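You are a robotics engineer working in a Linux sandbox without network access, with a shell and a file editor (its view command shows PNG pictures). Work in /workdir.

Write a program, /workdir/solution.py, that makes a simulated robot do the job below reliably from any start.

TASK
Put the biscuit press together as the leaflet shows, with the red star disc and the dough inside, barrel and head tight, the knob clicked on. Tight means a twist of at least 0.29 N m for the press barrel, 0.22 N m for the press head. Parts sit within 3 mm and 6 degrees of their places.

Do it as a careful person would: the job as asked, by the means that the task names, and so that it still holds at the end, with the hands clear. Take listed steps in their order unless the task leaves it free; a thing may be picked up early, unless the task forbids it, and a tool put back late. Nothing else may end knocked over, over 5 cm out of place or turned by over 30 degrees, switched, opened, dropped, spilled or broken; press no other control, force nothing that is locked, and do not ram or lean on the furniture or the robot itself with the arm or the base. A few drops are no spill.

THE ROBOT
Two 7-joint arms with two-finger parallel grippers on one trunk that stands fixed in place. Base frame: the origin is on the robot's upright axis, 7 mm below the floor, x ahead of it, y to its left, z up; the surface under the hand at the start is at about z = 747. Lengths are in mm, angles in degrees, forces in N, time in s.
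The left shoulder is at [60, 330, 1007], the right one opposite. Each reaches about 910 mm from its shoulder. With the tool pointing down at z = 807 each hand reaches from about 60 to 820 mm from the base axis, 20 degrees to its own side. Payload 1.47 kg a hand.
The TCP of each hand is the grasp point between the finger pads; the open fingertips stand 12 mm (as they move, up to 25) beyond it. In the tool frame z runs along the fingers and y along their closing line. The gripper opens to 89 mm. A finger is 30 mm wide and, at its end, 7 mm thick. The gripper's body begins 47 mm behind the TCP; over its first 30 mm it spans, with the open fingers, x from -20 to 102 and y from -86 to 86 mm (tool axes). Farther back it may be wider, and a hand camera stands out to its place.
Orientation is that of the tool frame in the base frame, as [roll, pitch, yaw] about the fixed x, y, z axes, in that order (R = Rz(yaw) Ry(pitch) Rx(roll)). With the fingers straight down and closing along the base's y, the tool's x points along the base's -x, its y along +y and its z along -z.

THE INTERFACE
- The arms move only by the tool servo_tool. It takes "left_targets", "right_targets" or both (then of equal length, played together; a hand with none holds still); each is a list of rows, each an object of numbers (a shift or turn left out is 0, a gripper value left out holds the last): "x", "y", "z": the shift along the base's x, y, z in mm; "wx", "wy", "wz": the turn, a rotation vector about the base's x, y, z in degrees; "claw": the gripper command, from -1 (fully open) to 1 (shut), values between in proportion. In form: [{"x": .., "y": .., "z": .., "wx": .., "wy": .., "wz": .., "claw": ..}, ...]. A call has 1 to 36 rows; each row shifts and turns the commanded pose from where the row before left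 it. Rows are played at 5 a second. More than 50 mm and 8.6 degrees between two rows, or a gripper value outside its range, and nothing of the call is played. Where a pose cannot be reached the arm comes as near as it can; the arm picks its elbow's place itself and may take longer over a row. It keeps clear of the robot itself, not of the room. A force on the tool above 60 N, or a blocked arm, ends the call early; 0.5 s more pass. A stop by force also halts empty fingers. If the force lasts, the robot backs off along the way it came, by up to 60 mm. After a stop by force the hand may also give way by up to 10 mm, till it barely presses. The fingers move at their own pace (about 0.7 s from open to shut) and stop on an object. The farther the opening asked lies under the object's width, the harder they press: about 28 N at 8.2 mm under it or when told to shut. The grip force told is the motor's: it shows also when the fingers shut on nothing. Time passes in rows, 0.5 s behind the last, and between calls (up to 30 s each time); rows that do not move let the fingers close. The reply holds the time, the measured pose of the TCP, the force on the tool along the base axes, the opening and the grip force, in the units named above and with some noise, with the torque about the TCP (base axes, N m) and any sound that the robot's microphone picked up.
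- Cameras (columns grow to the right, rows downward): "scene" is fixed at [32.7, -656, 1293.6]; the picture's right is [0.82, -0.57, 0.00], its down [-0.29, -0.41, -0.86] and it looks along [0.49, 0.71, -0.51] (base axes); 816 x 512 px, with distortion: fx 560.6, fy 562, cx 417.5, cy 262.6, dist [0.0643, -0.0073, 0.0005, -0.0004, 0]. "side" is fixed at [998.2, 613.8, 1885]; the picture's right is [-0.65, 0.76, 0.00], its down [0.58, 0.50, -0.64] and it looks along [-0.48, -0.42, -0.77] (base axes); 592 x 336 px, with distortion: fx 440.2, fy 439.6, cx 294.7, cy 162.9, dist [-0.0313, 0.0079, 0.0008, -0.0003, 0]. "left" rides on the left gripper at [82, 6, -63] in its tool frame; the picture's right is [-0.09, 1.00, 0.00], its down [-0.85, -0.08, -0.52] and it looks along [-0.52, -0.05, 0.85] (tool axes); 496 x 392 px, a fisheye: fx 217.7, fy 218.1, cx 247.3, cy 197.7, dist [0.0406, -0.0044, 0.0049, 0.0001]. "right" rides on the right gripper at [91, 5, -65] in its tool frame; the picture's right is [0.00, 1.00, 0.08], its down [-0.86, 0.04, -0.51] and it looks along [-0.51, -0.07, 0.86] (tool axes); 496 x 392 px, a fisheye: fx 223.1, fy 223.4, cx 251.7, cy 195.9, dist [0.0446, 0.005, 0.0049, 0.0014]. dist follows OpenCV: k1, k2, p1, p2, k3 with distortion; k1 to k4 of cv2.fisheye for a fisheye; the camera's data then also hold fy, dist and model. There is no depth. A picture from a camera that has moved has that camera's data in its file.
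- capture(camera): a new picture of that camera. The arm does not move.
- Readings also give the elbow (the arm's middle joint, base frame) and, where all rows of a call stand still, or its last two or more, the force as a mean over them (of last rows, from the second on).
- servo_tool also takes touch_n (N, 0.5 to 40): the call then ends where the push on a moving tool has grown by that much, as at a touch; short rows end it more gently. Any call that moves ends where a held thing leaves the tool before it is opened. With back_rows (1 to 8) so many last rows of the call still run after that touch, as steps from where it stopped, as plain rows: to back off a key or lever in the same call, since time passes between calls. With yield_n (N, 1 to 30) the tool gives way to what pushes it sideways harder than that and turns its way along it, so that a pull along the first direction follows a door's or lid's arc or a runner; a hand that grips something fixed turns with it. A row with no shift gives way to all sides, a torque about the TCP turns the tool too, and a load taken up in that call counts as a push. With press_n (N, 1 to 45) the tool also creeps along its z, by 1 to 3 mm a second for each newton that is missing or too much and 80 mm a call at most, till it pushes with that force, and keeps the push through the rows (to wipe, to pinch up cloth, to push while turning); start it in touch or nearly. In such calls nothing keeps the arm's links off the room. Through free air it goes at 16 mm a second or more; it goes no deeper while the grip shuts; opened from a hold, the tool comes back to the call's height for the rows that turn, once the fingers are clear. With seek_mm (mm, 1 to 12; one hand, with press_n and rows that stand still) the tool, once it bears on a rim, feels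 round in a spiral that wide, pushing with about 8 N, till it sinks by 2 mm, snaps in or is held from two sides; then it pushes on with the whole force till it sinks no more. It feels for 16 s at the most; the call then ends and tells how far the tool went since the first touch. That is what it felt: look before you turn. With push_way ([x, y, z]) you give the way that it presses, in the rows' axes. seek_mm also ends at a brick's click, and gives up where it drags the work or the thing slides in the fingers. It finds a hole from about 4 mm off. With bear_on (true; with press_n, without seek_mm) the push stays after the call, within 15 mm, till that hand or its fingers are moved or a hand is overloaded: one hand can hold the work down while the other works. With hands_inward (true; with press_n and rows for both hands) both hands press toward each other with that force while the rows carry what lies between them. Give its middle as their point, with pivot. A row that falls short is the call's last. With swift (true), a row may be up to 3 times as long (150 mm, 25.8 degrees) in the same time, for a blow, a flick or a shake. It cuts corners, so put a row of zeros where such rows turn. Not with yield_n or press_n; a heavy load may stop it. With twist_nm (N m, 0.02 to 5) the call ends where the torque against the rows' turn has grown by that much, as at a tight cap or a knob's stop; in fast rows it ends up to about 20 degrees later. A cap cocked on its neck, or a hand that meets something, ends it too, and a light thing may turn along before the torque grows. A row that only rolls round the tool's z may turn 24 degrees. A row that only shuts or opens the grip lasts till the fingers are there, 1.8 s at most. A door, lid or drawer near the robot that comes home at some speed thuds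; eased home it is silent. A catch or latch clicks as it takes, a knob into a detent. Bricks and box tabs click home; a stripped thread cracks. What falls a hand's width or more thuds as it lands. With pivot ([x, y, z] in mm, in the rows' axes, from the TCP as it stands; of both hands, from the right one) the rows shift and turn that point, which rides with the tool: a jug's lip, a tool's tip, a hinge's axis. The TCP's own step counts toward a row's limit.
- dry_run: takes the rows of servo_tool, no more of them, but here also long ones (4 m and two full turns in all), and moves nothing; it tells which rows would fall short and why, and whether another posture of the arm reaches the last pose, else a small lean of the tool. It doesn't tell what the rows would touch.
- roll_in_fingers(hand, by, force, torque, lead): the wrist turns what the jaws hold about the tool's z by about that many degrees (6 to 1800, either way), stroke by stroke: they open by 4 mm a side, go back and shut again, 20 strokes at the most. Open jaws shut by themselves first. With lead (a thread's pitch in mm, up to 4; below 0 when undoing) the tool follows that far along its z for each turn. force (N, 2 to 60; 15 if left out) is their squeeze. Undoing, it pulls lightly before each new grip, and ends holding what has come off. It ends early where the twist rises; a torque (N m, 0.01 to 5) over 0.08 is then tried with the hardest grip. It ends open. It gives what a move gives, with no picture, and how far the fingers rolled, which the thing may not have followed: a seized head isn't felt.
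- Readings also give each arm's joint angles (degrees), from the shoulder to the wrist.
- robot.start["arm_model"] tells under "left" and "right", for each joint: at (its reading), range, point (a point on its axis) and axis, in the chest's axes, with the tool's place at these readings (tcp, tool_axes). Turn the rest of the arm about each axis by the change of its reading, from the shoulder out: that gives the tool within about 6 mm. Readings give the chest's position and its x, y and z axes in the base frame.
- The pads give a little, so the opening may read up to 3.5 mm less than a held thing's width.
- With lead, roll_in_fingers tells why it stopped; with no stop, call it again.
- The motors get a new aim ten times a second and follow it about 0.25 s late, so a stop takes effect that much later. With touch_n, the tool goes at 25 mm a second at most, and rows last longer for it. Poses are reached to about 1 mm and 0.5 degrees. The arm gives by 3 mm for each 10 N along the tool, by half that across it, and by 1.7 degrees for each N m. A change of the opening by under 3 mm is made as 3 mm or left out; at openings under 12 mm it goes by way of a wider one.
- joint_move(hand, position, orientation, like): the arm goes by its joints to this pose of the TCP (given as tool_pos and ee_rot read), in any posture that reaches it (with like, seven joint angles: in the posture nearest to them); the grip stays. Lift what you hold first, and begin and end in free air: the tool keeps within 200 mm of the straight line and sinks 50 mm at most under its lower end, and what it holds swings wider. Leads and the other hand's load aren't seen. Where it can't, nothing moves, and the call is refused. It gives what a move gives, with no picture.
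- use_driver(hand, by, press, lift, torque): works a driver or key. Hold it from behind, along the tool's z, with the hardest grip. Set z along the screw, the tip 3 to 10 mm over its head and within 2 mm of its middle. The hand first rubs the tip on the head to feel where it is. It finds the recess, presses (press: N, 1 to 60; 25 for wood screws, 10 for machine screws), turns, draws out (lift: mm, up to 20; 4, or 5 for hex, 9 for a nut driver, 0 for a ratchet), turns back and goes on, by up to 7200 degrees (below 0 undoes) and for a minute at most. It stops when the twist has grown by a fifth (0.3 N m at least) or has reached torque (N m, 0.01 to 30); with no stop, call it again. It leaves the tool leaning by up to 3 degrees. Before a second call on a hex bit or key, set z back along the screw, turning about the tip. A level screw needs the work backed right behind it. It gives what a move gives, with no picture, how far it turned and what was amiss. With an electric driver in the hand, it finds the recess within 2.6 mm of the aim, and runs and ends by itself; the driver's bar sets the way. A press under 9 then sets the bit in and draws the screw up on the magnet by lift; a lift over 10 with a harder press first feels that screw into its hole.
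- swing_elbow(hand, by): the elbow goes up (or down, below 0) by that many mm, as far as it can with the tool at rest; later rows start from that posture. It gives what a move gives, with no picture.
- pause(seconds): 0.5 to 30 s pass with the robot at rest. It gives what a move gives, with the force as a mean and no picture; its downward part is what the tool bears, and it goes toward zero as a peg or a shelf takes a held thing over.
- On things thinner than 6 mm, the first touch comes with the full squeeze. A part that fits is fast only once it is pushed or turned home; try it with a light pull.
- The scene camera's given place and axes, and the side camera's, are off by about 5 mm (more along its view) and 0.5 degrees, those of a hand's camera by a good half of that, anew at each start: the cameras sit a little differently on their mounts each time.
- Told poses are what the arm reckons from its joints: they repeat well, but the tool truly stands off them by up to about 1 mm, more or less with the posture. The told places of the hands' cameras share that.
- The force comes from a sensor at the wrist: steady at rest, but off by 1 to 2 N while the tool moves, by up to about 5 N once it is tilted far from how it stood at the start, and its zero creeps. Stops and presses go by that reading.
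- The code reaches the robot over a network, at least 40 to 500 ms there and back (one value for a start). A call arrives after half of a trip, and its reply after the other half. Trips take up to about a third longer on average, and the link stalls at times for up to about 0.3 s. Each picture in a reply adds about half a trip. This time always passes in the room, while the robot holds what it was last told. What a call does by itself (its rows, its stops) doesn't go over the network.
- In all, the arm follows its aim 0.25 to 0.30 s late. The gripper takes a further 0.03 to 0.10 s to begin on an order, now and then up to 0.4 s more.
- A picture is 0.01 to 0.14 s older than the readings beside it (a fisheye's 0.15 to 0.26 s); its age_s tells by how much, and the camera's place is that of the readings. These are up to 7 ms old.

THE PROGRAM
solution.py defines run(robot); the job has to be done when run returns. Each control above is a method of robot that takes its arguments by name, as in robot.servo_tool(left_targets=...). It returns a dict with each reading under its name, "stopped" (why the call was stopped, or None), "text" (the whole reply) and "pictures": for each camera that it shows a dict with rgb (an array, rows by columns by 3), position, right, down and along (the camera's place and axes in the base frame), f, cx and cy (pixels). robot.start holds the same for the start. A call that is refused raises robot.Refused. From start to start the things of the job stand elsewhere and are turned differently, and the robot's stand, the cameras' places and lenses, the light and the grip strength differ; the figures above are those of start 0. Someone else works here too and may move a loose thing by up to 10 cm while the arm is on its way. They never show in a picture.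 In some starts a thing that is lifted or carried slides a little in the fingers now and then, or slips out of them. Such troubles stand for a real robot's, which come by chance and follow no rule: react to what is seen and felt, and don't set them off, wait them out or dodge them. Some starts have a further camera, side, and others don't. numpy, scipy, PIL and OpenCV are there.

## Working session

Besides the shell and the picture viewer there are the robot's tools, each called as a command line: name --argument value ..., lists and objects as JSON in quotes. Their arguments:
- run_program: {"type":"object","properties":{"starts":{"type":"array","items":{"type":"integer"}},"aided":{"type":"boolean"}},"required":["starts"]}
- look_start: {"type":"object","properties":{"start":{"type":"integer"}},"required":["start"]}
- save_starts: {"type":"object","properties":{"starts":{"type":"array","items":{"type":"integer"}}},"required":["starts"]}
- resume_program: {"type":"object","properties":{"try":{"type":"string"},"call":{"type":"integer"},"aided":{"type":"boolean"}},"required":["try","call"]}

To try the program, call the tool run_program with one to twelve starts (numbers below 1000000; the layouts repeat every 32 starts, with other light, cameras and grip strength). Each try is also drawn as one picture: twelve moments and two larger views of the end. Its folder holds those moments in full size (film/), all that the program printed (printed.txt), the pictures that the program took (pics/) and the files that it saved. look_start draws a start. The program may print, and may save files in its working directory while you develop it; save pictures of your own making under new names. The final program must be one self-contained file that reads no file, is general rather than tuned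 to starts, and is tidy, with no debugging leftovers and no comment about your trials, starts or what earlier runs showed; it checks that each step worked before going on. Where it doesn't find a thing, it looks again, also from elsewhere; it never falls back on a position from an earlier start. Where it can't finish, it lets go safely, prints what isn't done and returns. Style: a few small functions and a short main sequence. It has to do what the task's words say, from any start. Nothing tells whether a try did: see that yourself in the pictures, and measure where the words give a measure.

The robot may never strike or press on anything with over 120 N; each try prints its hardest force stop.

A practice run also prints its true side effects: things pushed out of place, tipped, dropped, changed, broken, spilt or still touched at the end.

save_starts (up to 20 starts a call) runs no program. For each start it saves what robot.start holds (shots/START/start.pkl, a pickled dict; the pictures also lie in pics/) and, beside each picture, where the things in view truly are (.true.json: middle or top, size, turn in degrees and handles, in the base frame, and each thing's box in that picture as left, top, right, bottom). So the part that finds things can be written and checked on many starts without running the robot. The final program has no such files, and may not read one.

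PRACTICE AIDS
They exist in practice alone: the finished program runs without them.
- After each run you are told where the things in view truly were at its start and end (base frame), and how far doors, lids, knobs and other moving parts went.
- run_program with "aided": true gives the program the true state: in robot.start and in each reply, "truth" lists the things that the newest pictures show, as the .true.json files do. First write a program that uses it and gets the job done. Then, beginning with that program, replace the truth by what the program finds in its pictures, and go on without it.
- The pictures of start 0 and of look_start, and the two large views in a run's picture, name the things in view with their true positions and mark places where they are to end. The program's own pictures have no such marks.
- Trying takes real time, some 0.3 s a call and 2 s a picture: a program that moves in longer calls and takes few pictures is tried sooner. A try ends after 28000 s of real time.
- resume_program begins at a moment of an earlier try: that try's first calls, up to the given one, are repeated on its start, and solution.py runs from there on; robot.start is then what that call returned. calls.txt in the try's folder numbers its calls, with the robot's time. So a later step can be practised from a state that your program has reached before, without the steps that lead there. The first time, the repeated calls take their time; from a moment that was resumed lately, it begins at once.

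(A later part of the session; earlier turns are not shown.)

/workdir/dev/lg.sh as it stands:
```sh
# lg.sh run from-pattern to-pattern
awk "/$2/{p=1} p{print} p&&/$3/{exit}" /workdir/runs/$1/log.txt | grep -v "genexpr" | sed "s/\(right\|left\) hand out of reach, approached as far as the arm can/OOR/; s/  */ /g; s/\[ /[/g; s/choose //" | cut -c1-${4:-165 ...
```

```bash
cd /workdir && cat src/e_steps.py
```

```text
# ----------------------------------------------------------------- looking

def go(scene, arm, goal):
    """Takes a hand to a pose; a load is carried no higher over things than it must be."""
    if arm.part:
        way = arm.way_to(goal)
        arm.follow(*map(arm.raised, way, maximum_filter1d(scene.rises(arm, way), 3)), goal)
    arm.travel(goal)


def look(scene, arm):
    return scene.adjust([arm.look()])[0]


def look_around(scene, arm, tool):
    """Two pictures from either side of a pose, each from as low as the room allows."""
    goals, views = sorted((shifted(tool, y=y) for y in (-55, 55)), key=lambda goal: length(goal.at - arm.tool.at)), []
    for goal, rise in zip(goals, scene.rises(arm, goals)):
        go(scene, arm, arm.raised(goal, rise))
        views.append(look(scene, arm))
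        arm.hide_load(views[-1])
    return views


def look_down(scene, arm, point, azimuth, height=110, back=30):
    """Two pictures of a point from above; back draws the camera over it."""
    arm.jaws(89)
    return look_around(scene, arm, shifted(Tool(point + UP * height, hand_axes(azimuth)), x=-back))


def find_again(scene, arm, part, place):
    """Searches for a part round the place where it was last, then all over the table."""
    near = np.r_[arm.overhead(Tool(place, hand_axes(0))).at[:2], scene.table]
    views = [view for azimuth in (75, -15) for view in look_down(scene, arm, near, arm.side * azimuth, 170)]
    if scene.search(part, views) < SEEN + 0.15 or length(scene.loose[part].at - place) > 250:
        arm.park()
        for each in (arm,) if arm.other.busy else (arm, arm.other):
            views += scene.adjust(each.survey(lowest=320 * (BARREL in scene.built)))
        scene.search(part, views)


def find_press(scene, arm, views):
    """Notes where the press stands; if it seems to have been moved, it is looked at once more."""
    score, place = scene.locate(views, 0.05)
    if score < 0.15 or length(place - scene.press) > 15:
        score, place = scene.locate(views + look_around(scene, arm, arm.raised(arm.tool, 70)), 0.12)
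    if score < 0.15:
        raise Setback("the press was not to be seen")
    scene.press = place


def check_press(scene, view):
    if length(scene.locate([view], 0.2)[1] - scene.press) > 15:
        raise Setback("the press was not where it had been")


def prod(arm, point, force):
    """Presses lightly toward a point with shut fingers, and tells how far over it they stopped."""
    level = point + UP * fingertip(0)
    arm.travel(Tool(level + UP * 70, arm.tool.axes))
    arm.jaws(0)
    arm.feel(level - UP * 4, force)
    reached = arm.tool.at[2] - level[2]
    arm.move(level + UP * 70)
    return reached


def settle(scene, arm, part):
    """Feels that a part does not hang in the mouth of the press; if it is wedged there, its edge is prodded."""
    if part is DOUGH and prod(arm, scene.top(BARREL) - UP * 12, 2.5) > 4:
        raise Setback("it hung in the barrel's mouth")
    if part is not DOUGH and prod(arm, scene.top(DISC), 4) > 4:
        for way in heading(np.arange(0, 360, 60) + RANDOM.uniform(0, 60)):
            prod(arm, scene.top(DISC) + way * 21, 6)
        raise Setback("it lay askew")


def is_seated(scene, arm, part):
    """Checks that a part sits in its place: by its outline or, if it lies inside, by its colour."""
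    top = max(map(scene.top, scene.built), key=lambda point: point[2])
    views = look_down(scene, arm, top, arm.side * 75, *((110, 90) if part in INNER else (70, 0)))
    find_press(scene, arm, views)
    shown = {PLUNGER: ROD, BARREL: TUBE}.get(part, part)
    seat = scene.seat(shown)
    if part in INNER:
        settle(scene, arm, part)
        return off_colour(part, every_pose([seat.at], [UP]), views)[0] < 0.1
    pose = confirm(shown, seat, views, 1.5, 0.15 if part is PLUNGER else 0.27)
    return bool(pose) and length(pose.at - seat.at) < 6 and angle(pose.axis, UP) < 15


# ------------------------------------------------------------ moving parts

def grasps(part, pose, ends, width, grips):
    for axis, (rank, (lean, under, beyond)), side, roll, room in product(
            (pose.axis, -pose.axis)[:ends], enumerate(grips), (1, -1), range(0, 360, 15), (16, 7)):
        axes = part.shape.frames(axis, UP + [1e-3, 0, 0]).T @ hand_axes(roll, side * lean)
        tool = shifted(Tool(pose.at + axis * (part.shape.height / 2 - under), axes), z=beyond - fingertip(width))
        cost = 2 * rank + 4 * (side < 0) + (room < 10) + 20 * abs(axes[2, 1])
        if axes[2, 2] < -0.55 and (lean or side > 0) and side * lean < 130:
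            yield Option(cost, tool, (width + room, width))


def plan_grasp(scene, arm, part):
    """A grasp with which the part can be stood upright or, failing that, one across its thick end."""
    pose, (radius, bottom, top) = scene.loose[part], part.shape.drums[0]
    across = tuple((lean, (part.shape.height - bottom - top) / 2, 4) for lean in (105, 90, 125, 75, 140))
    for width, grips in (part.width * scene.scale, part.grips), (2 * radius, across + OVERTURNED_GRIPS):
        grasp = scene.choose(arm, grasps(part, pose, scene.ends[part], width, grips), part, margin=-2)
        if grasp:
            return grasp
    find_again(scene, arm, part, pose.at)
    raise Setback("there was no room to take it")


def pick(scene, arm, part):
    """Finds a part's exact pose, makes sure from close by that it is still there, and lifts it."""
    arm.jaws(89)
    views = look_around(scene, arm, shifted(plan_grasp(scene, arm, part).tool, x=-30, z=-100))
    pose = confirm(part, scene.loose[part], views)
    if pose:
        scene.loose[part] = pose
        _, tool, (opening, width) = plan_grasp(scene, arm, part)
        arm.travel(arm.raised(shifted(tool, z=-100), 0))
        arm.jaws(opening)
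        arm.move(shifted(tool, z=-45).at)
        pose = confirm(part, pose, [look(scene, arm)], 1)
    if pose is None or length(pose.at - scene.loose[part].at) > 5:
        arm.move(arm.tool.at + UP * 60)
        scene.missed[part].append(scene.loose[part].at)
        find_again(scene, arm, part, scene.loose[part].at)
        raise Setback("it was not where it had been")
    lies_flat = part in (DISC, SEAL) and pose.at[2] < scene.table + BOARD_HEIGHT + 8
    blocked = arm.feel(tool.at - UP * 8 * lies_flat, 4) and (tool.at - arm.tool.at) @ tool.axes[:, 2] > 4
    arm.held, arm.taken_at = in_hand(arm.tool, scene.loose[part], scene.ends[part]), arm.tool
    if blocked or not arm.grip(width, soft=part in (DOUGH, SEAL)):
        arm.jaws(opening)
        arm.move(shifted(tool, z=-60).at)
        scene.fixtures.append(np.array([shifted(tool, 0, y * opening, fingertip(width) - 1).at for y in (-0.5, 0.5)]))
        raise Setback("the fingers did not get round it")
    arm.part = part
    del scene.loose[part]
    arm.move(shifted(tool, z=-10).at + UP * 35, step=10)


def put_down(scene, arm, tool):
    go(scene, arm, Tool(tool.at + UP * 25, tool.axes))
    arm.feel(tool.at - UP * 8)
    scene.loose[arm.part] = in_room(arm.tool, arm.held)
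    arm.release()


def lay_down(scene, arm):
    """Puts the held part down in a free place where it can be taken afresh by its top."""
    part = arm.part
    tilt, middle = (0, part.shape.height / 2) if can_stand(arm.held) and part is not BARREL else part.rests[-1]
    middle = max(middle, fingertip(arm.width) - arm.held.at[2]) if tilt == 0 else middle

    def options(site):
        for tool in (holding(arm.held, site, azimuth, tilt) for azimuth in range(0, 360, 30)):
            again = scene.choose(arm, grasps(part, in_room(tool, arm.held), 1, part.width, part.grips))
            if again:
                yield Option(again.cost, tool, [arm.read("opening") + 13])

    sites = scene.area(300, 720, scene.boards[1].at[1] - 200, scene.boards[0].at[1] + 100, middle, 25)
    ways = (scene.choose(arm, options(site)) for site in sorted(sites, key=lambda at: length(at[:2] - [540, arm.side * 240]))
            if scene.is_free(site, max(part.shape.height / 2, part.shape.radius) + 25))
    nearest = list(islice(filter(None, ways), 6))
    if not nearest:
        raise Unfinished(f"there is no free place for the {part.name}")
    put_down(scene, arm, min(nearest, key=lambda way: way.cost).tool)


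def check_hold(arm, view):
    """Notes if the held part has slid between the pads."""
    expected, seen = in_room(arm.tool, arm.held), arm.part._replace(shape=copy(arm.part.shape))
    if arm.part is DOUGH:
        seen.shape.squash = min(arm.read("opening") / (2 * DOUGH.shape.radius), 1)
    closing = arm.tool.axes[:, 1]
    pose = confirm(seen, expected, [view], 2.5 * np.eye(3) - 2 * np.outer(closing, closing))
    if pose is None:
        arm.check_load()
    elif length(pose.at - expected.at) > 4 or angle(pose.axis, expected.axis) > 4:
        arm.held = in_hand(arm.tool, pose)
    arm.hide_load(view)


def hover(scene, arm, target):
    """Brings the held part upright over a part of the press, and tells the hand's azimuth."""
    def over(height, azimuth):
        return holding(arm.held, scene.top(target) + UP * (arm.part.shape.height / 2 + height), azimuth)

    options = (Option(0, over(0, azimuth), [arm.read("opening") + 13]) for azimuth in range(0, 360, 15))
    option = scene.choose(arm, options, *scene.built)
    if option is None:
        raise Unfinished("there is no room for the hand over the press")
    azimuth = hand_azimuth(option.tool.axes)
    at, axes = over(30, azimuth)
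    aside = heading(azimuth) * 100 * max(arm.held.axis[0], 0)  # lets a camera over the load see past it
    find_press(scene, arm, look_around(scene, arm, Tool(at - aside, axes)))
    go(scene, arm, over(25, azimuth))
    view = look(scene, arm)
    check_hold(arm, view)
    check_press(scene, view)
    return azimuth


def sink(arm, level, offset, depth):
    """Lowers the hand at an offset from a pose till its load bears, and tells how far under the pose it is."""
    over = np.clip(arm.tool.at[2] - level.at[2] + 6, 6, 25)
    arm.travel(Tool(level.at + offset + UP * over, level.axes))
    arm.feel(level.at + offset - UP * depth)
    return level.at[2] - arm.tool.at[2]


def hook_in(arm, level, out):
    """Dips the tilted barrel's edge into the foot ring, centres the ring by drawing it along,
    rights the barrel, and tells how deep it then sinks."""
    hinge = np.cross(UP, out)
    rim = level.at - UP * sink(arm, level, hinge * 6, 12)
    if length(rim - level.at) > 10:
        return 0
    edge = level.axes @ arm.held.at + out * BARREL.shape.radius - UP * (BARREL.shape.height / 2 - 5)
    pivot = turn(hinge, 20) @ edge
    dipped = rim + edge - pivot - out * 6 - UP * 5
    arm.move(arm.tool.at + UP * 12)
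    arm.follow(Tool(dipped + UP * 10, turn(hinge, 20) @ level.axes))
    if arm.feel(dipped):
        return 0
    arm.play(rows_for(out * 10, 0 * hinge, 1.5) + rows_for(out * 1.5 + UP * 3, -20 * hinge, 0.3), pivot=pivot.tolist())
    arm.feel(arm.tool.at - UP * 7)
    return rim[2] - arm.tool.at[2]


def insert(scene, arm, target):
    """Lowers the held part into or over a part of the press, feeling round where it catches."""
    part, azimuth = arm.part, hover(scene, arm, target)
    meeting = scene.top(target) + UP * part.shape.height / 2
    level, depth = holding(arm.held, meeting, azimuth), meeting[2] - scene.seat(part).at[2] + 5
    for offset in PROBES[:2] if part in INNER + (BARREL,) else PROBES:
        sunk = hook_in(arm, level, -heading(azimuth)) if part is BARREL else sink(arm, level, offset, depth)
        if sunk > part.entry:
            break
    # The barrel's ends look alike, but only one of them meets the foot ring's thread.
    upside_down = part is BARREL and sunk > 5.5
    if upside_down:
        arm.held, scene.ends[part] = Pose(arm.held.at, -arm.held.axis), 1
    if upside_down or sunk <= part.entry:
        arm.move(arm.tool.at + UP * (sunk + 30), step=8)
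        lay_down(scene, arm)
        raise Setback("its other end has to go down" if upside_down else "it did not go in")
    arm.release()


def fetcher(scene, arms, part):
    """The arm that is to bring a part; the other one makes room."""
    arm = next((arm for arm in arms.values() if arm.part), None)
    if arm is None:
        leaning = scene.loose[part].at[1] + 170 * SIDES.get(part.hand, 0)
        arm = arms["left" if leaning > 0 and not arms["left"].busy else "right"]
    if not arm.other.busy:
        arm.other.park()
    return arm


def fit(scene, arms, part, target):
    """Fetches a part and puts it in its place."""
    arm = fetcher(scene, arms, part)
    try:
        if not arm.part:
            pick(scene, arm, part)
        if not can_stand(arm.held):
            lay_down(scene, arm)
            raise Setback("it was laid down to be taken by its top")
        insert(scene, arm, target)
    except Slipped as slip:
        print(f"the {part.name}: {slip}")
    place = arm.tool.at
    scene.built.append(part)
    if persist(f"look at the {part.name}", lambda: [is_seated(scene, arm, part)])[0]:
        return True
    scene.loose[part] = scene.seat(scene.built.pop())
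    find_again(scene, arm, part, place)
    raise Setback("it was not in its place")


def persist(name, attempt, tries=8):
    """Repeats an attempt till it succeeds."""
    for _ in range(tries):
        try:
            return attempt()
        except Setback as setback:
            print(f"{name}: {setback}")
    raise Unfinished(f"{tries} attempts failed")


# ---------------------------------------------------------------- screwing

def holds(arm, site):
    """Ways for the left hand to steady the foot ring, with its camera just over the table."""
    for rank, azimuth in enumerate((110, 120, 100, 170, 185)):
        axes = hand_axes(azimuth, 45)
        height = max(35.5, 17 - axes[2] @ arm.lens)
        yield Option(rank / 2, Tool(site + heading(azimuth) * (50 - height) + UP * height, axes), [72])


def choose_site(scene, arms):
    """Where both hands can work on the press: under the foot ring if that will do."""
    foot, middle = scene.loose[FOOT], (scene.boards[0].at + scene.boards[1].at) / 2

    def stretch(site):
        return max(length((site - arm.shoulder)[:2]) for arm in arms.values())

    def is_workable(site):
        return scene.is_free(site, 62, FOOT) and scene.choose(arms["left"], holds(arms["left"], site), FOOT, BARREL, margin=5)

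    here = np.r_[foot.at[:2], scene.table]
    sites = scene.area(middle[0] - 60, middle[0] + 120, middle[1] - 160, middle[1] + 160, step=20)
    sites = [here] * bool(stretch(here) < 590) + sorted(sites[sites[:, 0] > 420], key=stretch)
    site = next(filter(is_workable, sites), None)
    if site is None:
        raise Unfinished("there is no free place to build the press")
    return site


def stand_foot(scene, arms):
    arm = fetcher(scene, arms, FOOT)
    try:
        if not arm.part:
            scene.press = choose_site(scene, arms)
            if length(scene.loose[FOOT].at - scene.seat(FOOT).at) > 6:
                pick(scene, arm, FOOT)
        if arm.part:
            put_down(scene, arm, holding(arm.held, scene.seat(FOOT).at, arm.side * 75))
    except Slipped:
        scene.loose[FOOT] = Pose(arm.tool.at, UP)
    pose = confirm(FOOT, scene.seat(FOOT), look_down(scene, arm, scene.top(FOOT), arm.side * 75))
    if pose is None or length(pose.at - scene.seat(FOOT).at) > 8 or angle(pose.axis, UP) > 8:
        find_again(scene, arm, FOOT, scene.loose[FOOT].at)
        raise Setback("it was not in its place")
    del scene.loose[FOOT]
    scene.press[:2], scene.built = pose.at[:2], [FOOT]


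def steady(scene, arm):
    """Takes hold of the foot ring from the side."""
    hold = scene.choose(arm, holds(arm, scene.press), *scene.built)
    if hold is None:
        raise Unfinished("there is no room to steady the foot ring")
    arm.jaws(72)
    offset = hold.tool.at - scene.press
    find_press(scene, arm, look_around(scene, arm, shifted(hold.tool, x=-30, z=-130)))
    tool = Tool(scene.press + offset, hold.tool.axes)
    if length(tool.at - hold.tool.at) > 15:
        raise Setback("the press was not where it had been")
    arm.move(shifted(tool, z=-130).at, shifted(tool, z=-50).at)
    check_press(scene, look(scene, arm))
    arm.take(tool, FOOT.width * scene.scale)


def take_top(scene, arm, part, azimuth):
    """Grips the top of a part of the press from above."""
    find_press(scene, arm, look_down(scene, arm, scene.top(part), azimuth, 70, 0))
    width = part.width * scene.scale
    grip = Tool(scene.top(part) + UP * (fingertip(width) - 12), hand_axes(azimuth))
    arm.travel(shifted(grip, z=-25))
    check_press(scene, look(scene, arm))
    arm.jaws(width + 12)
    arm.take(grip, width)


def run_down(arm, width):
    """Turns a part till the twist rises, in strokes short enough to miss the other hand."""
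    for _ in range(32):
        snug = arm.play([{"wz": -9, "z": -0.075}] * 6, twist_nm=0.14)
        arm.play([claw(width + 11)] + [{"wz": 18}] * 3 * (not snug))
        if snug:
            return
        if not arm.grip(width):
            break
    raise Setback("the thread did not take")


def tighten(arm, width, torque):
    """Turns a snug part on in small steps, and tells the twist that it took."""
    arm.play([STILL] * 3)
    zero, twist = arm.read("moment")[2], 0
    arm.grip(width)
    for _ in range(54):
        arm.play([{"wz": -1}, STILL, STILL])
        twist = arm.read("moment")[2] - zero
        if twist > torque:
            break
    return twist


def screw(scene, arms, part, torque):
    """Screws a part tight with the right hand while the left one steadies the press."""
    left, right, width = arms["left"], arms["right"], part.width * scene.scale
    right.park()
    try:
        steady(scene, left)
        azimuth = hand_azimuth(left.tool.axes) % 360 - 180 + 27
        take_top(scene, right, part, azimuth)
        run_down(right, width)
        scene.lift[part.name] = 0
        right.follow(Tool(right.tool.at, hand_axes(azimuth)))
        twist = tighten(right, width, 1.5 * torque)
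    finally:
        right.release()
        right.park()
        left.release(130)
        left.park()
    if twist < 1.15 * torque or not is_seated(scene, right, part):
        raise Setback(f"it was not home and tight at a twist of {twist:.2f} N m")
    print(f"The {part.name} took a twist of {twist:.2f} N m.")


# ---------------------------------------------------------------- the knob

def hold_rod(scene, arms):
    """Lifts the plunger off the dough and hands its rod to the left hand, which will back it."""
    left, right = arms["left"], arms["right"]
    take_top(scene, right, ROD, 0)
    options = (Option(rank, Tool(scene.seat(ROD).at + UP * 4 + heading(azimuth) * 10, hand_axes(azimuth, 80)), [30])
               for rank, azimuth in enumerate((100, 115, 85, 170)))
    hold = scene.choose(left, options, *scene.built)
    if hold is None:
        raise Unfinished("there is no room to hold the rod")
    left.travel(shifted(hold.tool, z=-110))
    left.jaws(30)
    try:
        right.move(right.tool.at + UP * 38, step=10)
        left.move(shifted(hold.tool, z=-35).at)
        left.take(hold.tool, ROD.width * scene.scale)
    except Setback:
        left.release(110)
        right.feel(right.tool.at - UP * 38)
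        raise
    finally:
        right.release()
    scene.lift[PLUNGER.name] = scene.lift[KNOB.name] = 38


def click(scene, arm):
    """Pushes on the knob in short, ever firmer strokes till it is heard to snap on."""
    top = scene.top(KNOB) + UP * fingertip(0)
    arm.travel(Tool(top + UP * 10, arm.tool.axes))
    arm.jaws(0)
    arm.feel(top - UP * 30)
    for depth in (10, 12, 15, 18, 24, 30, 34, 38):
        stroke = rows_for(-UP * (10 + depth), 0 * UP, 30)
        arm.play([{"z": 10}, STILL, STILL, *stroke, STILL, STILL, {"z": depth + 4}, STILL])
        snapped = "snap" in str(arm.readings.get("heard"))
        arm.feel(top - UP * 30)
        if snapped:
            break
    scene.lift[PLUNGER.name] = scene.lift[KNOB.name] = scene.lift[KNOB.name] + arm.tool.at[2] - top[2]
    arm.move(top + UP * 10)


def fasten_knob(scene, arms):
    """Clicks the knob on, tries it with a light pull, and lets the plunger down on the dough by it."""
    left, right = arms["left"], arms["right"]
    click(scene, right)
    take_top(scene, right, KNOB, 0)
    start = right.tool.at
    if not right.feel(start + UP * 8, 3):
        right.feel(start)
        right.release()
        raise Setback("it came off at a light pull")
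    left.release(110)
    right.feel(start - UP * (scene.lift[KNOB.name] + 10), 2)
    right.release()
    left.park()
    scene.lift.clear()


def inspect(scene, arms):
    if not is_seated(scene, arms["right"], KNOB):
        raise Setback("the knob was not seen in its place")


# ----------------------------------------------------------------- the job

STEPS = (("stand the foot ring up", stand_foot),
         ("put the star disc in", fit, DISC, FOOT),
         ("put the sealing ring in", fit, SEAL, FOOT),
         ("set the barrel on", fit, BARREL, FOOT),
         ("screw the barrel tight", screw, BARREL, 0.29),
         ("put the dough in", fit, DOUGH, BARREL),
         ("put the plunger in", fit, PLUNGER, BARREL),
         ("set the head on", fit, HEAD, ROD),
         ("screw the head tight", screw, HEAD, 0.22),
         ("put the collar on", fit, COLLAR, ROD),
         ("hold the rod", hold_rod),
         ("set the knob on", fit, KNOB, ROD),
         ("click the knob on", fasten_knob),
         ("check the press", inspect))


def withdraw(scene, arm):
    """Puts back what the hand carries, lets go and gets clear."""
    try:
        if arm.part:
            put_down(scene, arm, arm.taken_at)
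        elif arm.busy:
            arm.release(100)
        arm.park()
    except Setback as setback:
        print(f"The {arm.hand} hand did not get clear: {setback}.")


def run(robot):
    readings = dict(robot.start)
    arms = {hand: Arm(robot, hand, readings) for hand in SIDES}
    left, right = arms.values()
    left.other, right.other = right, left
    scene, to_do = None, list(STEPS)
    try:
        right.park()
        scene = Scene(left.survey() + right.survey())
        while to_do:
            name, step, *arguments = to_do[0]
            persist(name, lambda: step(scene, arms, *arguments))
            del to_do[0]
        print("The press is put together.")
    except (Setback, Unfinished) as failure:
        print(f"Stopped, as {failure}. Not done: {', '.join(name for name, *_ in to_do)}.")
    withdraw(scene, right)
    withdraw(scene, left)
```

```bash
cd /workdir && cat src/d_arm.py; sh dev/lg.sh 065_start104 "hook depth" "SEARCH" | head -80; ls runs/065_start104 runs/065_start104/film; cat runs/065_start104/printed.txt | head -40
```

```text
# --------------------------------------------------------------------- arm

def claw(opening):
    return {"claw": float(1 - 2 * np.clip(opening, 0, 89) / 89)}


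def rows_for(shift, rotation, step):
    count = int(max(length(shift) / step, length(rotation) / 8.4)) + 1
    return [dict(zip(("x", "y", "z", "wx", "wy", "wz"), map(float, np.r_[shift, rotation] / count)))] * count


class Arm:
    """One arm with its gripper and camera. Both arms share the latest readings."""

    def __init__(self, robot, hand, readings):
        self.robot, self.hand, self.side, self.readings = robot, hand, SIDES[hand], readings
        self.model = {key: np.array(value, float) for key, value in robot.start["arm_model"][hand].items()}
        self.chest = np.array(robot.start["chest position"], float)
        self.shoulder = self.chest + self.model["point"][0]
        self.limits = self.model["range"].T + [[12, 50, 12, 12, 12, 12, 8], [-12, -12, -12, 2, -12, -12, -8]]
        self.lens = (robot.start["pictures"][hand]["position"] - self.tool.at) @ self.tool.axes
        self.other = self.part = self.width = self.held = self.taken_at = None
        self.busy = False  # whether it grips the press

    def read(self, name):
        return np.array(self.readings[f"{self.hand}_{name}"], float)

    @property
    def tool(self):
        return Tool(self.read("tool_pos"), Rotation.from_euler("xyz", self.read("ee_rot"), True).as_matrix())

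    def boxes(self):
        """The hand and its load as boxes in the tool frame."""
        if not self.part:
            return hand_boxes(self.read("opening"))
        load = self.part.shape.surface(self.held)
        return np.r_[hand_boxes(self.read("opening")), [np.c_[load.min(0), load.max(0)]]]

    def wrist(self, tool):
        """Where the wrist is from the shoulder, as seen from above."""
        return LEVEL @ (shifted(tool, z=-247).at - self.shoulder)

    def bearing(self, tool):
        """The wrist's direction from the shoulder, and the hand's turn against it."""
        facing = azimuth_of(self.wrist(tool))
        return facing, (hand_azimuth(tool.axes) - facing + 180) % 360 - 180

    def strain(self, tool):
        """A cost for folding or stretching the arm, and for turning the wrist or the camera away from its own side."""
        return length(self.within(tool, 280, 540).at - tool.at) / 25 + tool.axes @ [-0.5, 0, 1] @ heading(self.side * 75)

    def within(self, tool, near, far):
        """The pose moved till the wrist is between two distances from the shoulder."""
        out = self.wrist(tool)
        return Tool(tool.at + unit(out) * np.clip(length(out), near, far) - out, tool.axes)

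    def raised(self, tool, rise):
        """The pose moved up, and a little away from the leaflet and the walls."""
        way = np.array([-0.3, -0.3 * np.tanh(tool.at[1] / 300), 1])
        return self.within(Tool(tool.at + way * rise, tool.axes), 215, np.inf)

    def overhead(self, tool):
        """The pose moved up into free air, where the arm reaches easily."""
        x, y, z = self.within(tool, 320, 590).at
        return Tool(np.array([min(x, 580), y, max(z, ROUGH_TABLE + 285)]), tool.axes)

    def forward(self, joints):
        """The hand's pose at these joint angles, and the joints' points and axes."""
        turned, moved, points, axes = np.eye(3), self.chest, [], []
        for point, axis, change in zip(self.model["point"], unit(self.model["axis"]), joints - self.model["at"]):
            points.append(moved + turned @ point)
            axes.append(turned @ axis)
            turned = turned @ turn(axis, change)
            moved = points[-1] - turned @ point
        tool = Tool(moved + turned @ self.model["tcp"], turned @ self.model["tool_axes"].T)
        return tool, np.array(points), np.array(axes)

    def posture(self, goal):
        """Joint angles for a pose, with the elbow up and inside their limits, or None."""
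        facing, twist = np.multiply(self.bearing(goal), self.model["axis"][0, 2])
        joints = np.array([facing, 10, 0, 80, 0, 70, -twist])
        for step in range(40):
            tool, points, axes = self.forward(joints)
            error = np.r_[(goal.at - tool.at) / 300, cv2.Rodrigues(goal.axes @ tool.axes.T)[0][:, 0]]
            if step >= 25 and abs(error).max() < 1e-3:
                return joints
            slopes = np.r_[np.cross(axes, tool.at - points).T / 300, axes.T]
            inverse = slopes.T @ np.linalg.inv(slopes @ slopes.T + 1e-3 * np.eye(6))
            elbow_up = (np.eye(7) - inverse @ slopes)[:, 2] * -joints[2] / 2
            change = np.degrees(inverse @ error) + elbow_up * (step < 25)
            joints = np.clip(joints + change * 25 / max(abs(change).max(), 25), *self.limits)
        return None

    def call(self, control, **arguments):
        """Runs a control and tells whether it was stopped."""
        reply = control(**arguments)
        self.readings.update(reply)
        if self.part and "left the tool" in (reply["stopped"] or ""):
            self.check_load()
            raise Setback("it shifted in the fingers")
        return bool(reply["stopped"])

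    def wait(self, seconds):
        self.readings.update(self.robot.pause(seconds=seconds))

    def play(self, rows, **options):
        return any(self.call(self.robot.servo_tool, **{f"{self.hand}_targets": rows[start:start + 36]}, **options)
                   for start in range(0, len(rows), 36))

    def move(self, *points, step=48, **options):
        """Goes straight from point to point, in rows no longer than step."""
        rows = []
        for way in np.diff([self.tool.at, *points], axis=0):
            rows += rows_for(way, np.zeros(3), step) + [STILL]
        stopped = self.play(rows, **options)
        if stopped and not options:
            raise Setback("the hand met something on its way")
        return stopped

    def follow(self, *tools):
        """Goes smoothly through some poses."""
        rows = []
        for start, end in zip((self.tool,) + tools, tools):
            rows += rows_for(end.at - start.at, between(start.axes, end.axes), 35)
        if self.play(rows + [STILL]):
            raise Setback("the hand met something on its way")

    def way_to(self, goal):
        """Poses on the straight line to a goal, turning round the side on which the wrist has room."""
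        start = self.tool
        spin = sum(self.bearing(goal)) - sum(self.bearing(start))
        lean = between(start.axes, turn(UP, -spin) @ goal.axes)
        count = int(max(length(goal.at - start.at) / 28, np.hypot(spin, length(lean)) / 7)) + 1
        return [Tool(start.at + (goal.at - start.at) * share, turn(UP, spin * share) @ turn(lean, share) @ start.axes)
                for share in np.linspace(0, 1, count + 1)]

    def feel(self, at, force=2.5):
        """Goes slowly to a point, and tells whether it touched something before."""
        return self.move(at, step=3, touch_n=force)

    def jaws(self, opening):
        if opening < 89 or self.read("opening") < 88:
            self.play([claw(opening), STILL])

    def grip(self, width, soft=False):
        """Shuts the jaws, on a soft thing just a little, and tells whether they hold something of that width."""
        self.width = width
        self.jaws(width - 3.5 if soft else 0)
        if soft:
            self.wait(2)
        return self.is_gripping()

    def is_gripping(self):
        for _ in range(4):
            if self.read("gripper_force") > 0.6:
                return -8 < self.read("opening") - self.width < 4
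            self.wait(0.7)
        return False

    def check_load(self):
        self.wait(0.7)
        if not self.is_gripping():
            self.part = None
            raise Slipped("it slipped from the fingers")

    def take(self, tool, width):
        """Goes gently to a pose at the press and grips there."""
        self.busy = True
        if self.feel(tool.at, 5) or not self.grip(width):
            self.release()
            raise Setback("the fingers did not get round it")

    def release(self, back=50):
        self.part, self.busy = None, False
        self.jaws(self.read("opening") + 13)
        self.move(shifted(self.tool, z=-back).at, step=25)

    def swing(self, goal):
        """Goes to a pose by the joints: in one go or, if the arm has to unwind, in stages."""
        if self.is_folded_back(goal):
            now = self.read("joint angles")
            self.follow(*(self.forward(np.r_[now[:5], bend, now[6]])[0] for bend in np.arange(now[5], 45, 7)))
        joints = self.posture(goal)
        stages = [] if joints is None else list(np.linspace(self.read("joint angles"), joints, 6)[1:-1])
        while not self.set_joints(goal, joints):
            if not stages:
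                raise Setback("the arm found no way there")
            at, axes = self.forward(stages[0])[0]
            self.set_joints(Tool(np.r_[at[:2], max(at[2], goal.at[2])], axes), stages.pop(0))

    def set_joints(self, goal, joints):
        turns = Rotation.from_matrix(goal.axes).as_euler("xyz", True)
        like = {} if joints is None else {"like": joints.tolist()}
        try:
            self.call(self.robot.joint_move, hand=self.hand, position=goal.at.tolist(), orientation=turns.tolist(), **like)
        except self.robot.Refused:
            return False
        return True

    def is_folded_back(self, goal):
        """Whether the wrist is bent the other way than a pose needs it."""
        joints = self.posture(goal) if self.read("joint angles")[5] < 0 else None
        return joints is not None and joints[5] > 30

    def travel(self, goal):
        """Goes to a pose from above: directly if it is a short shift, else by way of free air."""
        start = self.tool
        if length((goal.at - start.at)[:2]) > 130 or abs(goal.axes - start.axes).max() > 0.3 or self.is_folded_back(goal):
            self.move(self.overhead(start).at)
            self.swing(self.overhead(goal))
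        if length(between(self.tool.axes, goal.axes)) > 0.4:
            self.follow(Tool(self.tool.at, goal.axes))
        drop = self.tool.at[2] - goal.at[2]
        if length(goal.at - self.tool.at) > 1:
            self.move(self.tool.at - UP * drop if drop < 0 else goal.at + UP * min(drop, 90), goal.at)

    def park(self):
        self.travel(Tool(np.array([380, self.side * 380, ROUGH_TABLE + 330]), hand_axes(0)))

    def look(self):
        self.wait(0.5)
        picture = self.robot.capture(camera=self.hand)["pictures"][self.hand]
        return View(picture, self.hand, self.tool, self.read("opening"))

    def hide_load(self, view):
        if self.part:
            view.hide(self.part.shape.surface(in_room(self.tool, self.held)))

    def survey(self, lowest=0):
        """Pictures of this arm's half of the table from all round."""
        views = []
        for x, y, height, azimuth, lean in SURVEY:
            axes = turn([0, 1, 0], lean) @ hand_axes(self.side * azimuth)
            self.swing(Tool(np.array([x, self.side * y, ROUGH_TABLE + max(height, lowest)], float), axes))
            views.append(self.look())
        self.park()
        return views


 206 399 hook depth 8.6
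 210 421 feel True short [0.2 -0.1 7.9] held err [0.1 -1.2 0.6] 91
 211 422 servo left [359.7, 212.9, 781.5] F [-0.1, 0.5, 0.3] {'heard': 'thud, thud, thud'}
 212 424 PRINT set the barrel on: its other end has to go down
 213 426 plan_grasp cost 0.1 [391.1 267.8 781.6] x [-0.4 -0.7 0.6] z [-0.3 -0.6 -0.8] [60.5 44.5] gaps [6.7 24.5 30. ]
 221 441 UNSEEN pick barrel s -0.03 oc 0.24 d [0. 0. 0.] err [-20.9 -107.2 738.6] tilt 90/90
 238 470 SEARCH barrel 4 0.37 [417.9 -3.4 795.7] [21.9 -350.4 764.7] tilt 5/90
runs/065_start104:
calls.txt
film
film.png
log.txt
pics
printed.txt
rec.pkl
solution.py

runs/065_start104/film:
00_0s.png
01_40s.png
02_86s.png
03_157s.png
04_220s.png
05_344s.png
06_489s.png
07_747s.png
08_875s.png
09_1023s.png
10_1262s.png
11_1401s.png
set the barrel on: its other end has to go down
set the barrel on: it was not where it had been
set the barrel on: it was not where it had been
set the barrel on: it was not where it had been
set the barrel on: it was not where it had been
set the barrel on: it was not where it had been
set the barrel on: it was not where it had been
set the barrel on: it was not where it had been
Stopped, as 8 attempts failed. Not done: set the barrel on, screw the barrel tight, put the dough in, put the plunger in, set the head on, screw the head tight, put the collar on, hold the rod, set the knob on, click the knob on, check the press.
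```

```bash
cd /workdir && cat src/b_vision.py; cat dev/mk.sh; cat dev/lg.sh
```

```text
# ------------------------------------------------------------------ vision

def blur(image, sigma):
    return cv2.GaussianBlur(image, (0, 0), sigma) if sigma else image


def sample(image, u, v):
    return cv2.remap(image, u, v, cv2.INTER_LINEAR)


class View:
    """A picture of a hand camera, with the pose that the hand had."""

    def __init__(self, picture, hand, tool, opening):
        self.picture, self.hand, self.tool, self.white = picture, hand, tool, 0
        self.rgb = np.asarray(picture["rgb"], np.float32)
        self.eye = np.array(picture["position"], float)
        self.axes = np.array([picture[k] for k in ("right", "down", "along")], float)
        rows, columns = np.indices(self.rgb.shape[:2])
        self.free = (np.hypot(columns - picture["cx"], rows - picture["cy"]) < 240).astype(np.float32)
        for box in corners(hand_boxes(opening)[:7]):
            self.hide(tool.at + box @ tool.axes.T)
        self.fields = {}

    def correct(self, error, white):
        """Applies the camera's mounting error (shift and turn in the tool frame) and colour cast."""
        self.white = white
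        self.eye = self.eye + self.tool.axes @ error[:3]
        self.axes = self.axes @ turn(self.tool.axes @ error[3:], 1).T

    def lens(self, x, y, z):
        p = self.picture
        off = np.sqrt(x * x + y * y) + 1e-6
        theta = np.arctan2(off, z)
        k1, k2, k3, k4 = map(float, p["dist"])
        t = theta * theta
        gain = theta / off * (1 + t * (k1 + t * (k2 + t * (k3 + t * k4))))
        return x * gain * float(p["f"]) + float(p["cx"]), y * gain * float(p["fy"]) + float(p["cy"])

    def pixels(self, points):
        return self.lens(*np.moveaxis((points - self.eye) @ self.axes.T, -1, 0).astype(np.float32))

    def hide(self, points):
        outline = cv2.convexHull(np.stack(self.pixels(points), -1).astype(np.int32))
        cv2.fillConvexPoly(self.free, outline, 0)
        cv2.polylines(self.free, [outline], True, 0, 5)
        self.fields = {}

    def field(self, sigma):
        """Edge strength against its surroundings, at twice the edge's angle, and the mask."""
        if sigma not in self.fields:
            smooth = blur(self.rgb, 0.7)
            gx, gy = cv2.Scharr(smooth, -1, 1, 0) / 32, cv2.Scharr(smooth, -1, 0, 1) / 32
            size = np.sqrt((gx * gx + gy * gy).sum(2)) + 1e-3
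            weight = self.free / (size * (blur(size, 2.5) + np.median(size) + 0.3))
            layers = (gy * gy - gx * gx).sum(2) * weight, -2 * (gx * gy).sum(2) * weight, self.free
            self.fields[sigma] = blur(np.dstack(layers), sigma)
        return self.fields[sigma]

    def match(self, shape, poses, spacing, sigma):
        """For each pose, the summed support of its visible edges, and their weight."""
        toward_eye = self.eye - poses.at
        frames = shape.frames(poses.axis, toward_eye)
        eye = np.einsum("nij,nj->ni", frames, toward_eye).astype(np.float32)
        edges = shape.edges(spacing, np.median(length(eye[:, :2])) + 1).astype(np.float32)
        at, along, first, second = edges.transpose(1, 0, 2)
        seen = (eye @ first.T >= (at * first).sum(1)) | (eye @ second.T >= (at * second).sum(1))
        basis = (frames @ self.axes.T).transpose(2, 0, 1).astype(np.float32, order="C")
        points = basis @ at.T - (self.axes @ toward_eye.T).astype(np.float32)[..., None]
        u, v = self.lens(*points)
        du, dv = np.subtract(self.lens(*(points + basis @ along.T * 0.3)), (u, v))
        found = sample(self.field(sigma), u, v)
        step = np.sqrt(du * du + dv * dv) + 1e-6
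        support = (found[..., 0] * (du * du - dv * dv) + found[..., 1] * 2 * du * dv) / step
        return (support * seen).sum(1), (found[..., 2] * step * seen).sum(1)

    def sees(self, points):
        u, v = self.pixels(points)
        rows, columns = self.free.shape
        inside = (u > 0) & (v > 0) & (u < columns - 1) & (v < rows - 1)
        return inside & (self.free[(v * inside).astype(int), (u * inside).astype(int)] > 0)

    def colours(self, points):
        """White-balanced log colours at a table of points, masked where unseen."""
        logs = np.log(sample(blur(self.rgb, 0.7), *self.pixels(points)) + 4) - self.white
        return np.ma.array(logs, mask=np.repeat(~self.sees(points)[..., None], 3, -1))

    def features(self, height):
        """Rays to marks on the table, and their descriptors as seen from straight above."""
        steps = np.arange(-480, 480, 1.3)
        plane = grid(self.eye[0] + steps, self.eye[1] + steps, [height]).reshape(len(steps), -1, 3)
        grey = np.log(self.rgb.mean(2) + 8)
        grey = np.clip(128 + 250 * (grey - blur(grey, 12)), 0, 255).astype(np.uint8)
        flat = cv2.remap(grey, *self.pixels(plane), cv2.INTER_CUBIC)
        sift = cv2.SIFT_create(1200, contrastThreshold=0.02, enable_precise_upscale=True)
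        mask = cv2.erode(self.sees(plane).astype(np.uint8), np.ones((13, 13)))
        marks = list({mark.pt: mark for mark in sift.detect(flat, mask)}.values())
        for mark in marks:
            mark.angle = 0
        marks, descriptors = sift.compute(flat, marks)
        offsets = np.array([mark.pt[::-1] for mark in marks]) * 1.3 + steps[0]
        return unit(np.c_[offsets, np.full(len(marks), height - self.eye[2])]), descriptors


def calibrate(views, rough_height):
    """The table's height and both cameras' mounting errors, from marks seen twice."""
    marks = [view.features(rough_height) for view in views]
    pairs = [((i, j), (marks[i][0][best.queryIdx], marks[j][0][best.trainIdx]))
             for i, j in combinations(range(len(views)), 2)
             for best, second in cv2.BFMatcher().knnMatch(marks[i][1], marks[j][1], k=2)
             if best.distance < 0.7 * second.distance]
    which, rays = map(np.array, zip(*pairs))
    eyes, tools = np.array([v.eye for v in views]), np.array([v.tool.axes for v in views])
    hands = [int(view.hand == "right") for view in views]

    def sights(x, used):
        shift, twist = np.einsum("vij,vkj->kvi", tools, x[:12].reshape(2, 2, 3)[hands])
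        return (eyes + shift)[which[used]], rays[used] + np.cross(np.radians(twist)[which[used]], rays[used])

    def crossings(x, used):
        eye, ray = sights(x, used)
        normal, base = np.cross(ray[:, 0], ray[:, 1]), eye[:, 1] - eye[:, 0]
        reach = (np.cross(base, ray[:, 1]) * normal).sum(1) / length(normal) ** 2
        return (base * unit(normal)).sum(1), eye[:, 0, 2] + ray[:, 0, 2] * reach

    def misses(x, used):
        eye, ray = sights(x, used)
        hit = eye + ray * ((x[12] - eye[..., 2]) / ray[..., 2])[..., None]
        return (hit[:, 0, :2] - hit[:, 1, :2]).ravel()

    def solve(residuals, x):
        prior = np.r_[np.tile([0.3, 0.3, 0.3, 3, 3, 3], 2), 0]
        return least_squares(lambda y: np.r_[residuals(y), y * prior], x, loss="cauchy").x

    used = np.flatnonzero(length(np.cross(rays[:, 0], rays[:, 1])) > 0.25)
    gaps, heights = crossings(np.zeros(13), used)
    used = used[(abs(gaps) < 12) & (abs(heights - rough_height) < 45)]
    x = solve(lambda y: crossings(y, used)[0], np.zeros(13))
    heights = crossings(x, used)[1]
    x[12] = max(rough_height + np.arange(-30, 30, 0.5), key=lambda z: (
        (abs(heights - z) < 2).sum() + 0.7 * (abs(heights - z - BOARD_HEIGHT) < 2).sum()))
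    used = used[abs(heights - x[12]) < 4]
    x = solve(lambda y: misses(y, used), x)
    return x[12], {"left": x[:6], "right": x[6:12]}


def support(shape, poses, views, spacing=4, sigma=0):
    """How well the pictures show a shape's outline in each of many poses."""
    total, weight = np.zeros((2, len(poses.at)))
    in_all_views = isinstance(shape, (Panel, Stack)) or np.ptp(poses.at, axis=0).max() < 60 and len(views) < 3
    for view in views:
        distance = length(poses.at - view.eye)
        near = np.flatnonzero((view.sees(poses.at) & (distance < 520)) | in_all_views)
        for start in range(0, len(near), 1000):
            some = near[start:start + 1000]
            found, count = view.match(shape, Pose(poses.at[some], poses.axis[some]), spacing, sigma)
            total[some] += found * spacing * 300 / distance[some]
            weight[some] += count * spacing * 300 / distance[some]
    return total / (weight + (250 if isinstance(shape, Stack) else 50))


def refine(shape, poses, views, shift, tilt, rounds=10, tries=120, spacing=3):
    """Improves poses by a shrinking random search; shift and tilt (numbers or matrices) are its first spreads."""
    at, axis = np.atleast_2d(poses.at), np.atleast_2d(poses.axis)
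    pixel = min(length(at - view.eye).mean() / view.picture["f"] for view in views)
    each = np.arange(len(at))
    for spread in 0.7 ** np.arange(rounds):
        noise = RANDOM.normal(size=(2, len(at), tries, 3)) * np.linspace(0, spread * 1.5, tries)[:, None]
        at, axis = at[:, None] + noise[0].dot(shift), unit(axis[:, None] + noise[1].dot(np.radians(tilt)))
        sigma = min(round(spread * np.max(shift) / min(pixel, 1.5) * 0.7), 3)
        scores = support(shape, Pose(at.reshape(-1, 3), axis.reshape(-1, 3)), views, spacing, sigma)
        best = scores.reshape(-1, tries).argmax(1)
        at, axis = at[each, best], axis[each, best]
    return Pose(at, axis), support(shape, Pose(at, axis), views, 2)


def peaks(poses, scores, count, apart=12):
    """The best poses that do not lie in the same place, and their scores."""
    order, chosen = np.argsort(-scores)[:4000], []
    while len(order) and len(chosen) < count:
        chosen.append(order[0])
        order = order[length(poses.at[order] - poses.at[order[0]]) > apart]
    return Pose(poses.at[chosen], poses.axis[chosen]), scores[chosen]


def every_pose(places, axes):
    return Pose(np.repeat(places, len(axes), 0), np.tile(axes, (len(places), 1)))


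def tints(part, poses, views):
    ring = heading(np.arange(0, 360, 30))
    on = poses.at[:, None] + (ring * part.mark[0] + UP * part.mark[1]) @ part.shape.frames(poses.axis)
    around = on.mean(1, keepdims=True) + ring * (part.shape.radius + 22)
    seen = []
    for view in views:
        colour, ground = (np.ma.median(view.colours(points), 1) for points in (on, around))
        seen.append(np.ma.column_stack([-np.diff(colour), colour[:, 2] - ground[:, 2]]))
    return np.ma.median(np.ma.stack(seen), 0).filled(0)


def off_colour(part, poses, views):
    tint = tints(part, poses, views)
    return abs(tint - np.clip(tint, *np.transpose(part.tint))).sum(1)


def off_balance(part, poses, table):
    """A penalty for tilts at which the part is unlikely to rest, and for a knob that would stand in mid-air."""
    tilts = angle(poses.axis, UP)[:, None] - ([0] + [tilt for tilt, _ in part.rests])
    gaps = poses.at[:, 2:] - part.shape.height / 2 - table - [0, BOARD_HEIGHT]
    afloat = np.maximum(abs(gaps).min(1) - 3, 0) * (abs(poses.axis[:, 2]) > 0.9) * (part is KNOB)
    on_rim = (abs(poses.axis[:, 2]) < 0.7) * (part in (FOOT, HEAD))
    return np.maximum(abs(tilts).min(1) - 13, 0) / 40 + afloat / 10 + 0.2 * on_rim + 0.04 * (poses.axis[:, 2] < -0.7)


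def on_a_line(shape, poses, views):
    """A penalty for matches that go on to both sides, as those with a straight edge do."""
    beside = poses.at[:, None] + heading(np.arange(0, 360, 3)) * max(shape.height, 2 * shape.radius)
    scores = support(shape, Pose(beside.reshape(-1, 3), np.repeat(poses.axis, 120, 0)), views, 6, 1)
    return scores.reshape(-1, 2, 60).min(1).max(1)


def best_fit(shape, guess, views, shift, tilt):
    """The best (score, pose) near a guess."""
    poses, scores = refine(shape, every_pose([guess.at], [guess.axis] * 3), views, shift, tilt)
    return scores.max(), Pose(poses.at[scores.argmax()], poses.axis[scores.argmax()])


def confirm(part, guess, views, spread=2.5, least=SEEN):
    """The part's exact pose near a guess, upright if in doubt, or None if it is not there."""
    score, pose = best_fit(part.shape, guess, views, spread, 2 * spread)
    if abs(pose.axis[2]) > 0.8:
        upright_score, upright_pose = best_fit(part.shape, Pose(guess.at, UP * np.sign(pose.axis[2])), views, spread, 0)
        if upright_score > score * (0.94 if part.shape.height > 40 else 0.85):
            pose = upright_pose
    return pose if score > least else None


def search(part, places, views, missed):
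    """The best (score, pose) of a part that rests on one of these places; those where it was missed count less."""
    shape, likely = part.shape, []

    def doubts(poses):
        misses = sum(length(poses.at - at) < 30 for at in missed)
        return 2 * off_colour(part, poses, views) + off_balance(part, poses, places[:, 2].min()) + 0.07 * misses

    for tilt, middle in ((0, shape.height / 2),) + part.rests:
        turns = np.arange(0, 360 / part.ends if tilt % 180 else 1, 12 if shape.height > 60 else 24)
        poses = every_pose(places + UP * middle, heading(turns, tilt))
        poses, scores = peaks(poses, support(shape, poses, views, max(4, shape.radius / 2.2), 2), 400, 5)
        likely.append(peaks(poses, scores - off_colour(part, poses, views), 40 if tilt % 180 else 15, 9)[0])
    poses, scores = refine(shape, Pose(*map(np.concatenate, zip(*likely))), views, 4, 8, 6, 40, 4)
    best = np.argsort(doubts(poses) + on_a_line(shape, poses, views) - scores)[:8]
    poses, scores = refine(shape, Pose(poses.at[best], poses.axis[best]), views, 2, 5, 7)
    scores -= doubts(poses) + on_a_line(shape, poses, views)
    return scores.max(), Pose(poses.at[scores.argmax()], poses.axis[scores.argmax()])


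def find_panel(panels, places, azimuths, views):
    """Which of some panels the pictures show, and its pose."""
    poses, found = every_pose(places, heading(azimuths)), []
    poses, _ = peaks(poses, support(panels[len(panels) // 2], poses, views, 10, 3), 10)
    for panel in panels:
        fits, scores = refine(panel, poses, views, 5 * LEVEL, 2 * LEVEL, 6, 40)
        found += [(score, panel, Pose(at, axis)) for score, at, axis in zip(scores, *fits)]
    return max(found, key=lambda entry: entry[0])[1:]


def colour_cast(points, views):
    """The mean tint of a grey surface."""
    colours = np.ma.concatenate([view.colours(points[None])[0] for view in views])
    return np.ma.median(colours - colours[:, 1:2], 0).data


cd /workdir; cat src/*.py dev/wrap.py > solution.py; python3 -m pyflakes solution.py 2>/dev/null | head; python3 -c "import solution"; wc -l src/*.py | tail -1
# lg.sh run from-pattern to-pattern
awk "/$2/{p=1} p{print} p&&/$3/{exit}" /workdir/runs/$1/log.txt | grep -v "genexpr" | sed "s/\(right\|left\) hand out of reach, approached as far as the arm can/OOR/; s/  */ /g; s/\[ /[/g; s/choose //" | cut -c1-${4:-165}
```

```bash
cd /workdir && awk "/hook depth/{p=1} p{print} p&&/SEARCH/{exit}" runs/065_start104/log.txt | cut -c1-200 | head -60; head -20 runs/065_start104/log.txt | cut -c1-200
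```

```text
 206 399   hook depth 8.6
 207 401   choose <genexpr> cost 0.7 [415.6 266.8 781.9] x [-0.4 -0.7  0.6] z [-0.3 -0.6 -0.8] [57.] gaps [ 8.5 19.7 26.7]
 207 401   choose <genexpr> cost 1.3 [415.6 291.8 781.9] x [-0.4 -0.7  0.6] z [-0.3 -0.6 -0.8] [57.] gaps [ 6.2  8.5 16.7]
 207 401   choose <genexpr> cost 2.7 [384.4 262.9 781.9] x [0.4 0.7 0.6] z [ 0.3  0.6 -0.8] [57.] gaps [ 8.5 30.  30. ]
 207 401   choose <genexpr> cost 3.6 [373.  299.3 781.9] x [0.7 0.4 0.6] z [ 0.6  0.3 -0.8] [57.] gaps [ 8.5 30.  30. ]
 207 401   choose <genexpr> cost 0.7 [359.4 212.9 781.9] x [0.4 0.7 0.6] z [ 0.3  0.6 -0.8] [57.] gaps [ 8.5 29.2 30. ]
 207 401   choose <genexpr> cost 1.3 [390.6 291.8 781.9] x [-0.4 -0.7  0.6] z [-0.3 -0.6 -0.8] [57.] gaps [ 6.2  8.5 23.4]
 210 421   feel True  short [ 0.2 -0.1  7.9] held err [ 0.1 -1.2  0.6] 91
 211 422      servo left [359.7, 212.9, 781.5] F [-0.1, 0.5, 0.3]  {'heard': 'thud, thud, thud'}
 212 424 PRINT set the barrel on: its other end has to go down
 213 426   choose plan_grasp cost 0.1 [391.1 267.8 781.6] x [-0.4 -0.7  0.6] z [-0.3 -0.6 -0.8] [60.5 44.5] gaps [ 6.7 24.5 30. ]
 221 441   UNSEEN pick barrel s -0.03 oc 0.24 d [0. 0. 0.] err [ -20.9 -107.2  738.6] tilt 90/90
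 238 470   SEARCH barrel 4 0.37 [417.9  -3.4 795.7] [  21.9 -350.4  764.7] tilt 5/90
  54  92 scene table 747.2 scale 0.99 {'left': array([ 3.4, -2.3,  1. , -0.1,  0.2,  0.1]), 'right': array([-2.2, -0.5,  6.2,  0.2, -0.2,  0.5])} true table [748.0, 776.0]
  54  92     star disc [543.2 228.1 777. ] [ 1.2  0.1 -1. ] tilt 3/0
  54  92     knob [ 568.7 -515.1  760.4] [-0.3 -0.1 -1.6] tilt 7/0
  54  92     sealing ring [634.  185.8 776.3] [ 1.  -0.2 -0.7] tilt 2/0
  54  92     dough [477.5 167.6 773.7] [ 0.5 -0.4 -1.3] tilt 0/0
  54  92     foot ring [500.6 -90.  759.9] [ 0.6  0.  -2.1] tilt 0/0
  54  92     head [ 472.8 -360.5  770.5] [-0.2  0.5 -1.5] tilt 5/0
  54  92     collar [ 581.3 -348.3  770. ] [ 0.3 -0.3 -1. ] tilt 3/0
  54  92     plunger [ 476.4 -303.7  814.6] [ 0.4 -0.7  0.6] tilt 1/0
  54  92     barrel [748.8 218.1 783.6] [ 2.8  0.1 -1.4] tilt 91/90
  54  92   choose is_workable cost 3.9 [531.4   5.1 782.7] x [-0.7  0.1 -0.7] z [ 0.7 -0.1 -0.7] [72] gaps [ 8.6 30.  30. ]
  54  92   choose plan_grasp cost -0.1 [500.5 -90.  776.3] x [ 0.3 -1.  -0. ] z [ 0.  0. -1.] [70.5 54.5] gaps [ 6.8 30.  30. ]
  62 134   see pick foot ring s 0.92 oc 0.00 d [-0.8 -0.8  1.1] err [-0.2 -0.8 -0.9] tilt 0/0
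  62 134   choose plan_grasp cost -0.3 [499.8 -90.8 777.4] x [ 0.3 -1.   0. ] z [ 0.  0. -1.] [70.5 54.5] gaps [ 8.1 30.  30. ]
  68 143   see pick foot ring s 0.91 oc 0.00 d [-0.6 -0.4  0.8] err [-0.8 -1.2 -0.1] tilt 0/0
  69 148   feel False  short [-0.8  0.4  0.4]
  70 150   grip True 54.5 55.5 27.9
  73 157   feel True  short [0.6 0.5 8.9] held err [ 0.3 -1.  -0.6] 0
  82 170   see stand_foot foot ring s 0.97 oc 0.00 d [0.3 0.4 0.9] err [ 0.  -1.  -0.6] tilt 0/0
  84 176   choose plan_grasp cost 0.8 [542.  227.9 797.1] x [0.1 1.  0. ] z [ 0.1  0.  -1. ] [60.5 44.5] gaps [ 9.1 15.4 19.4]
```

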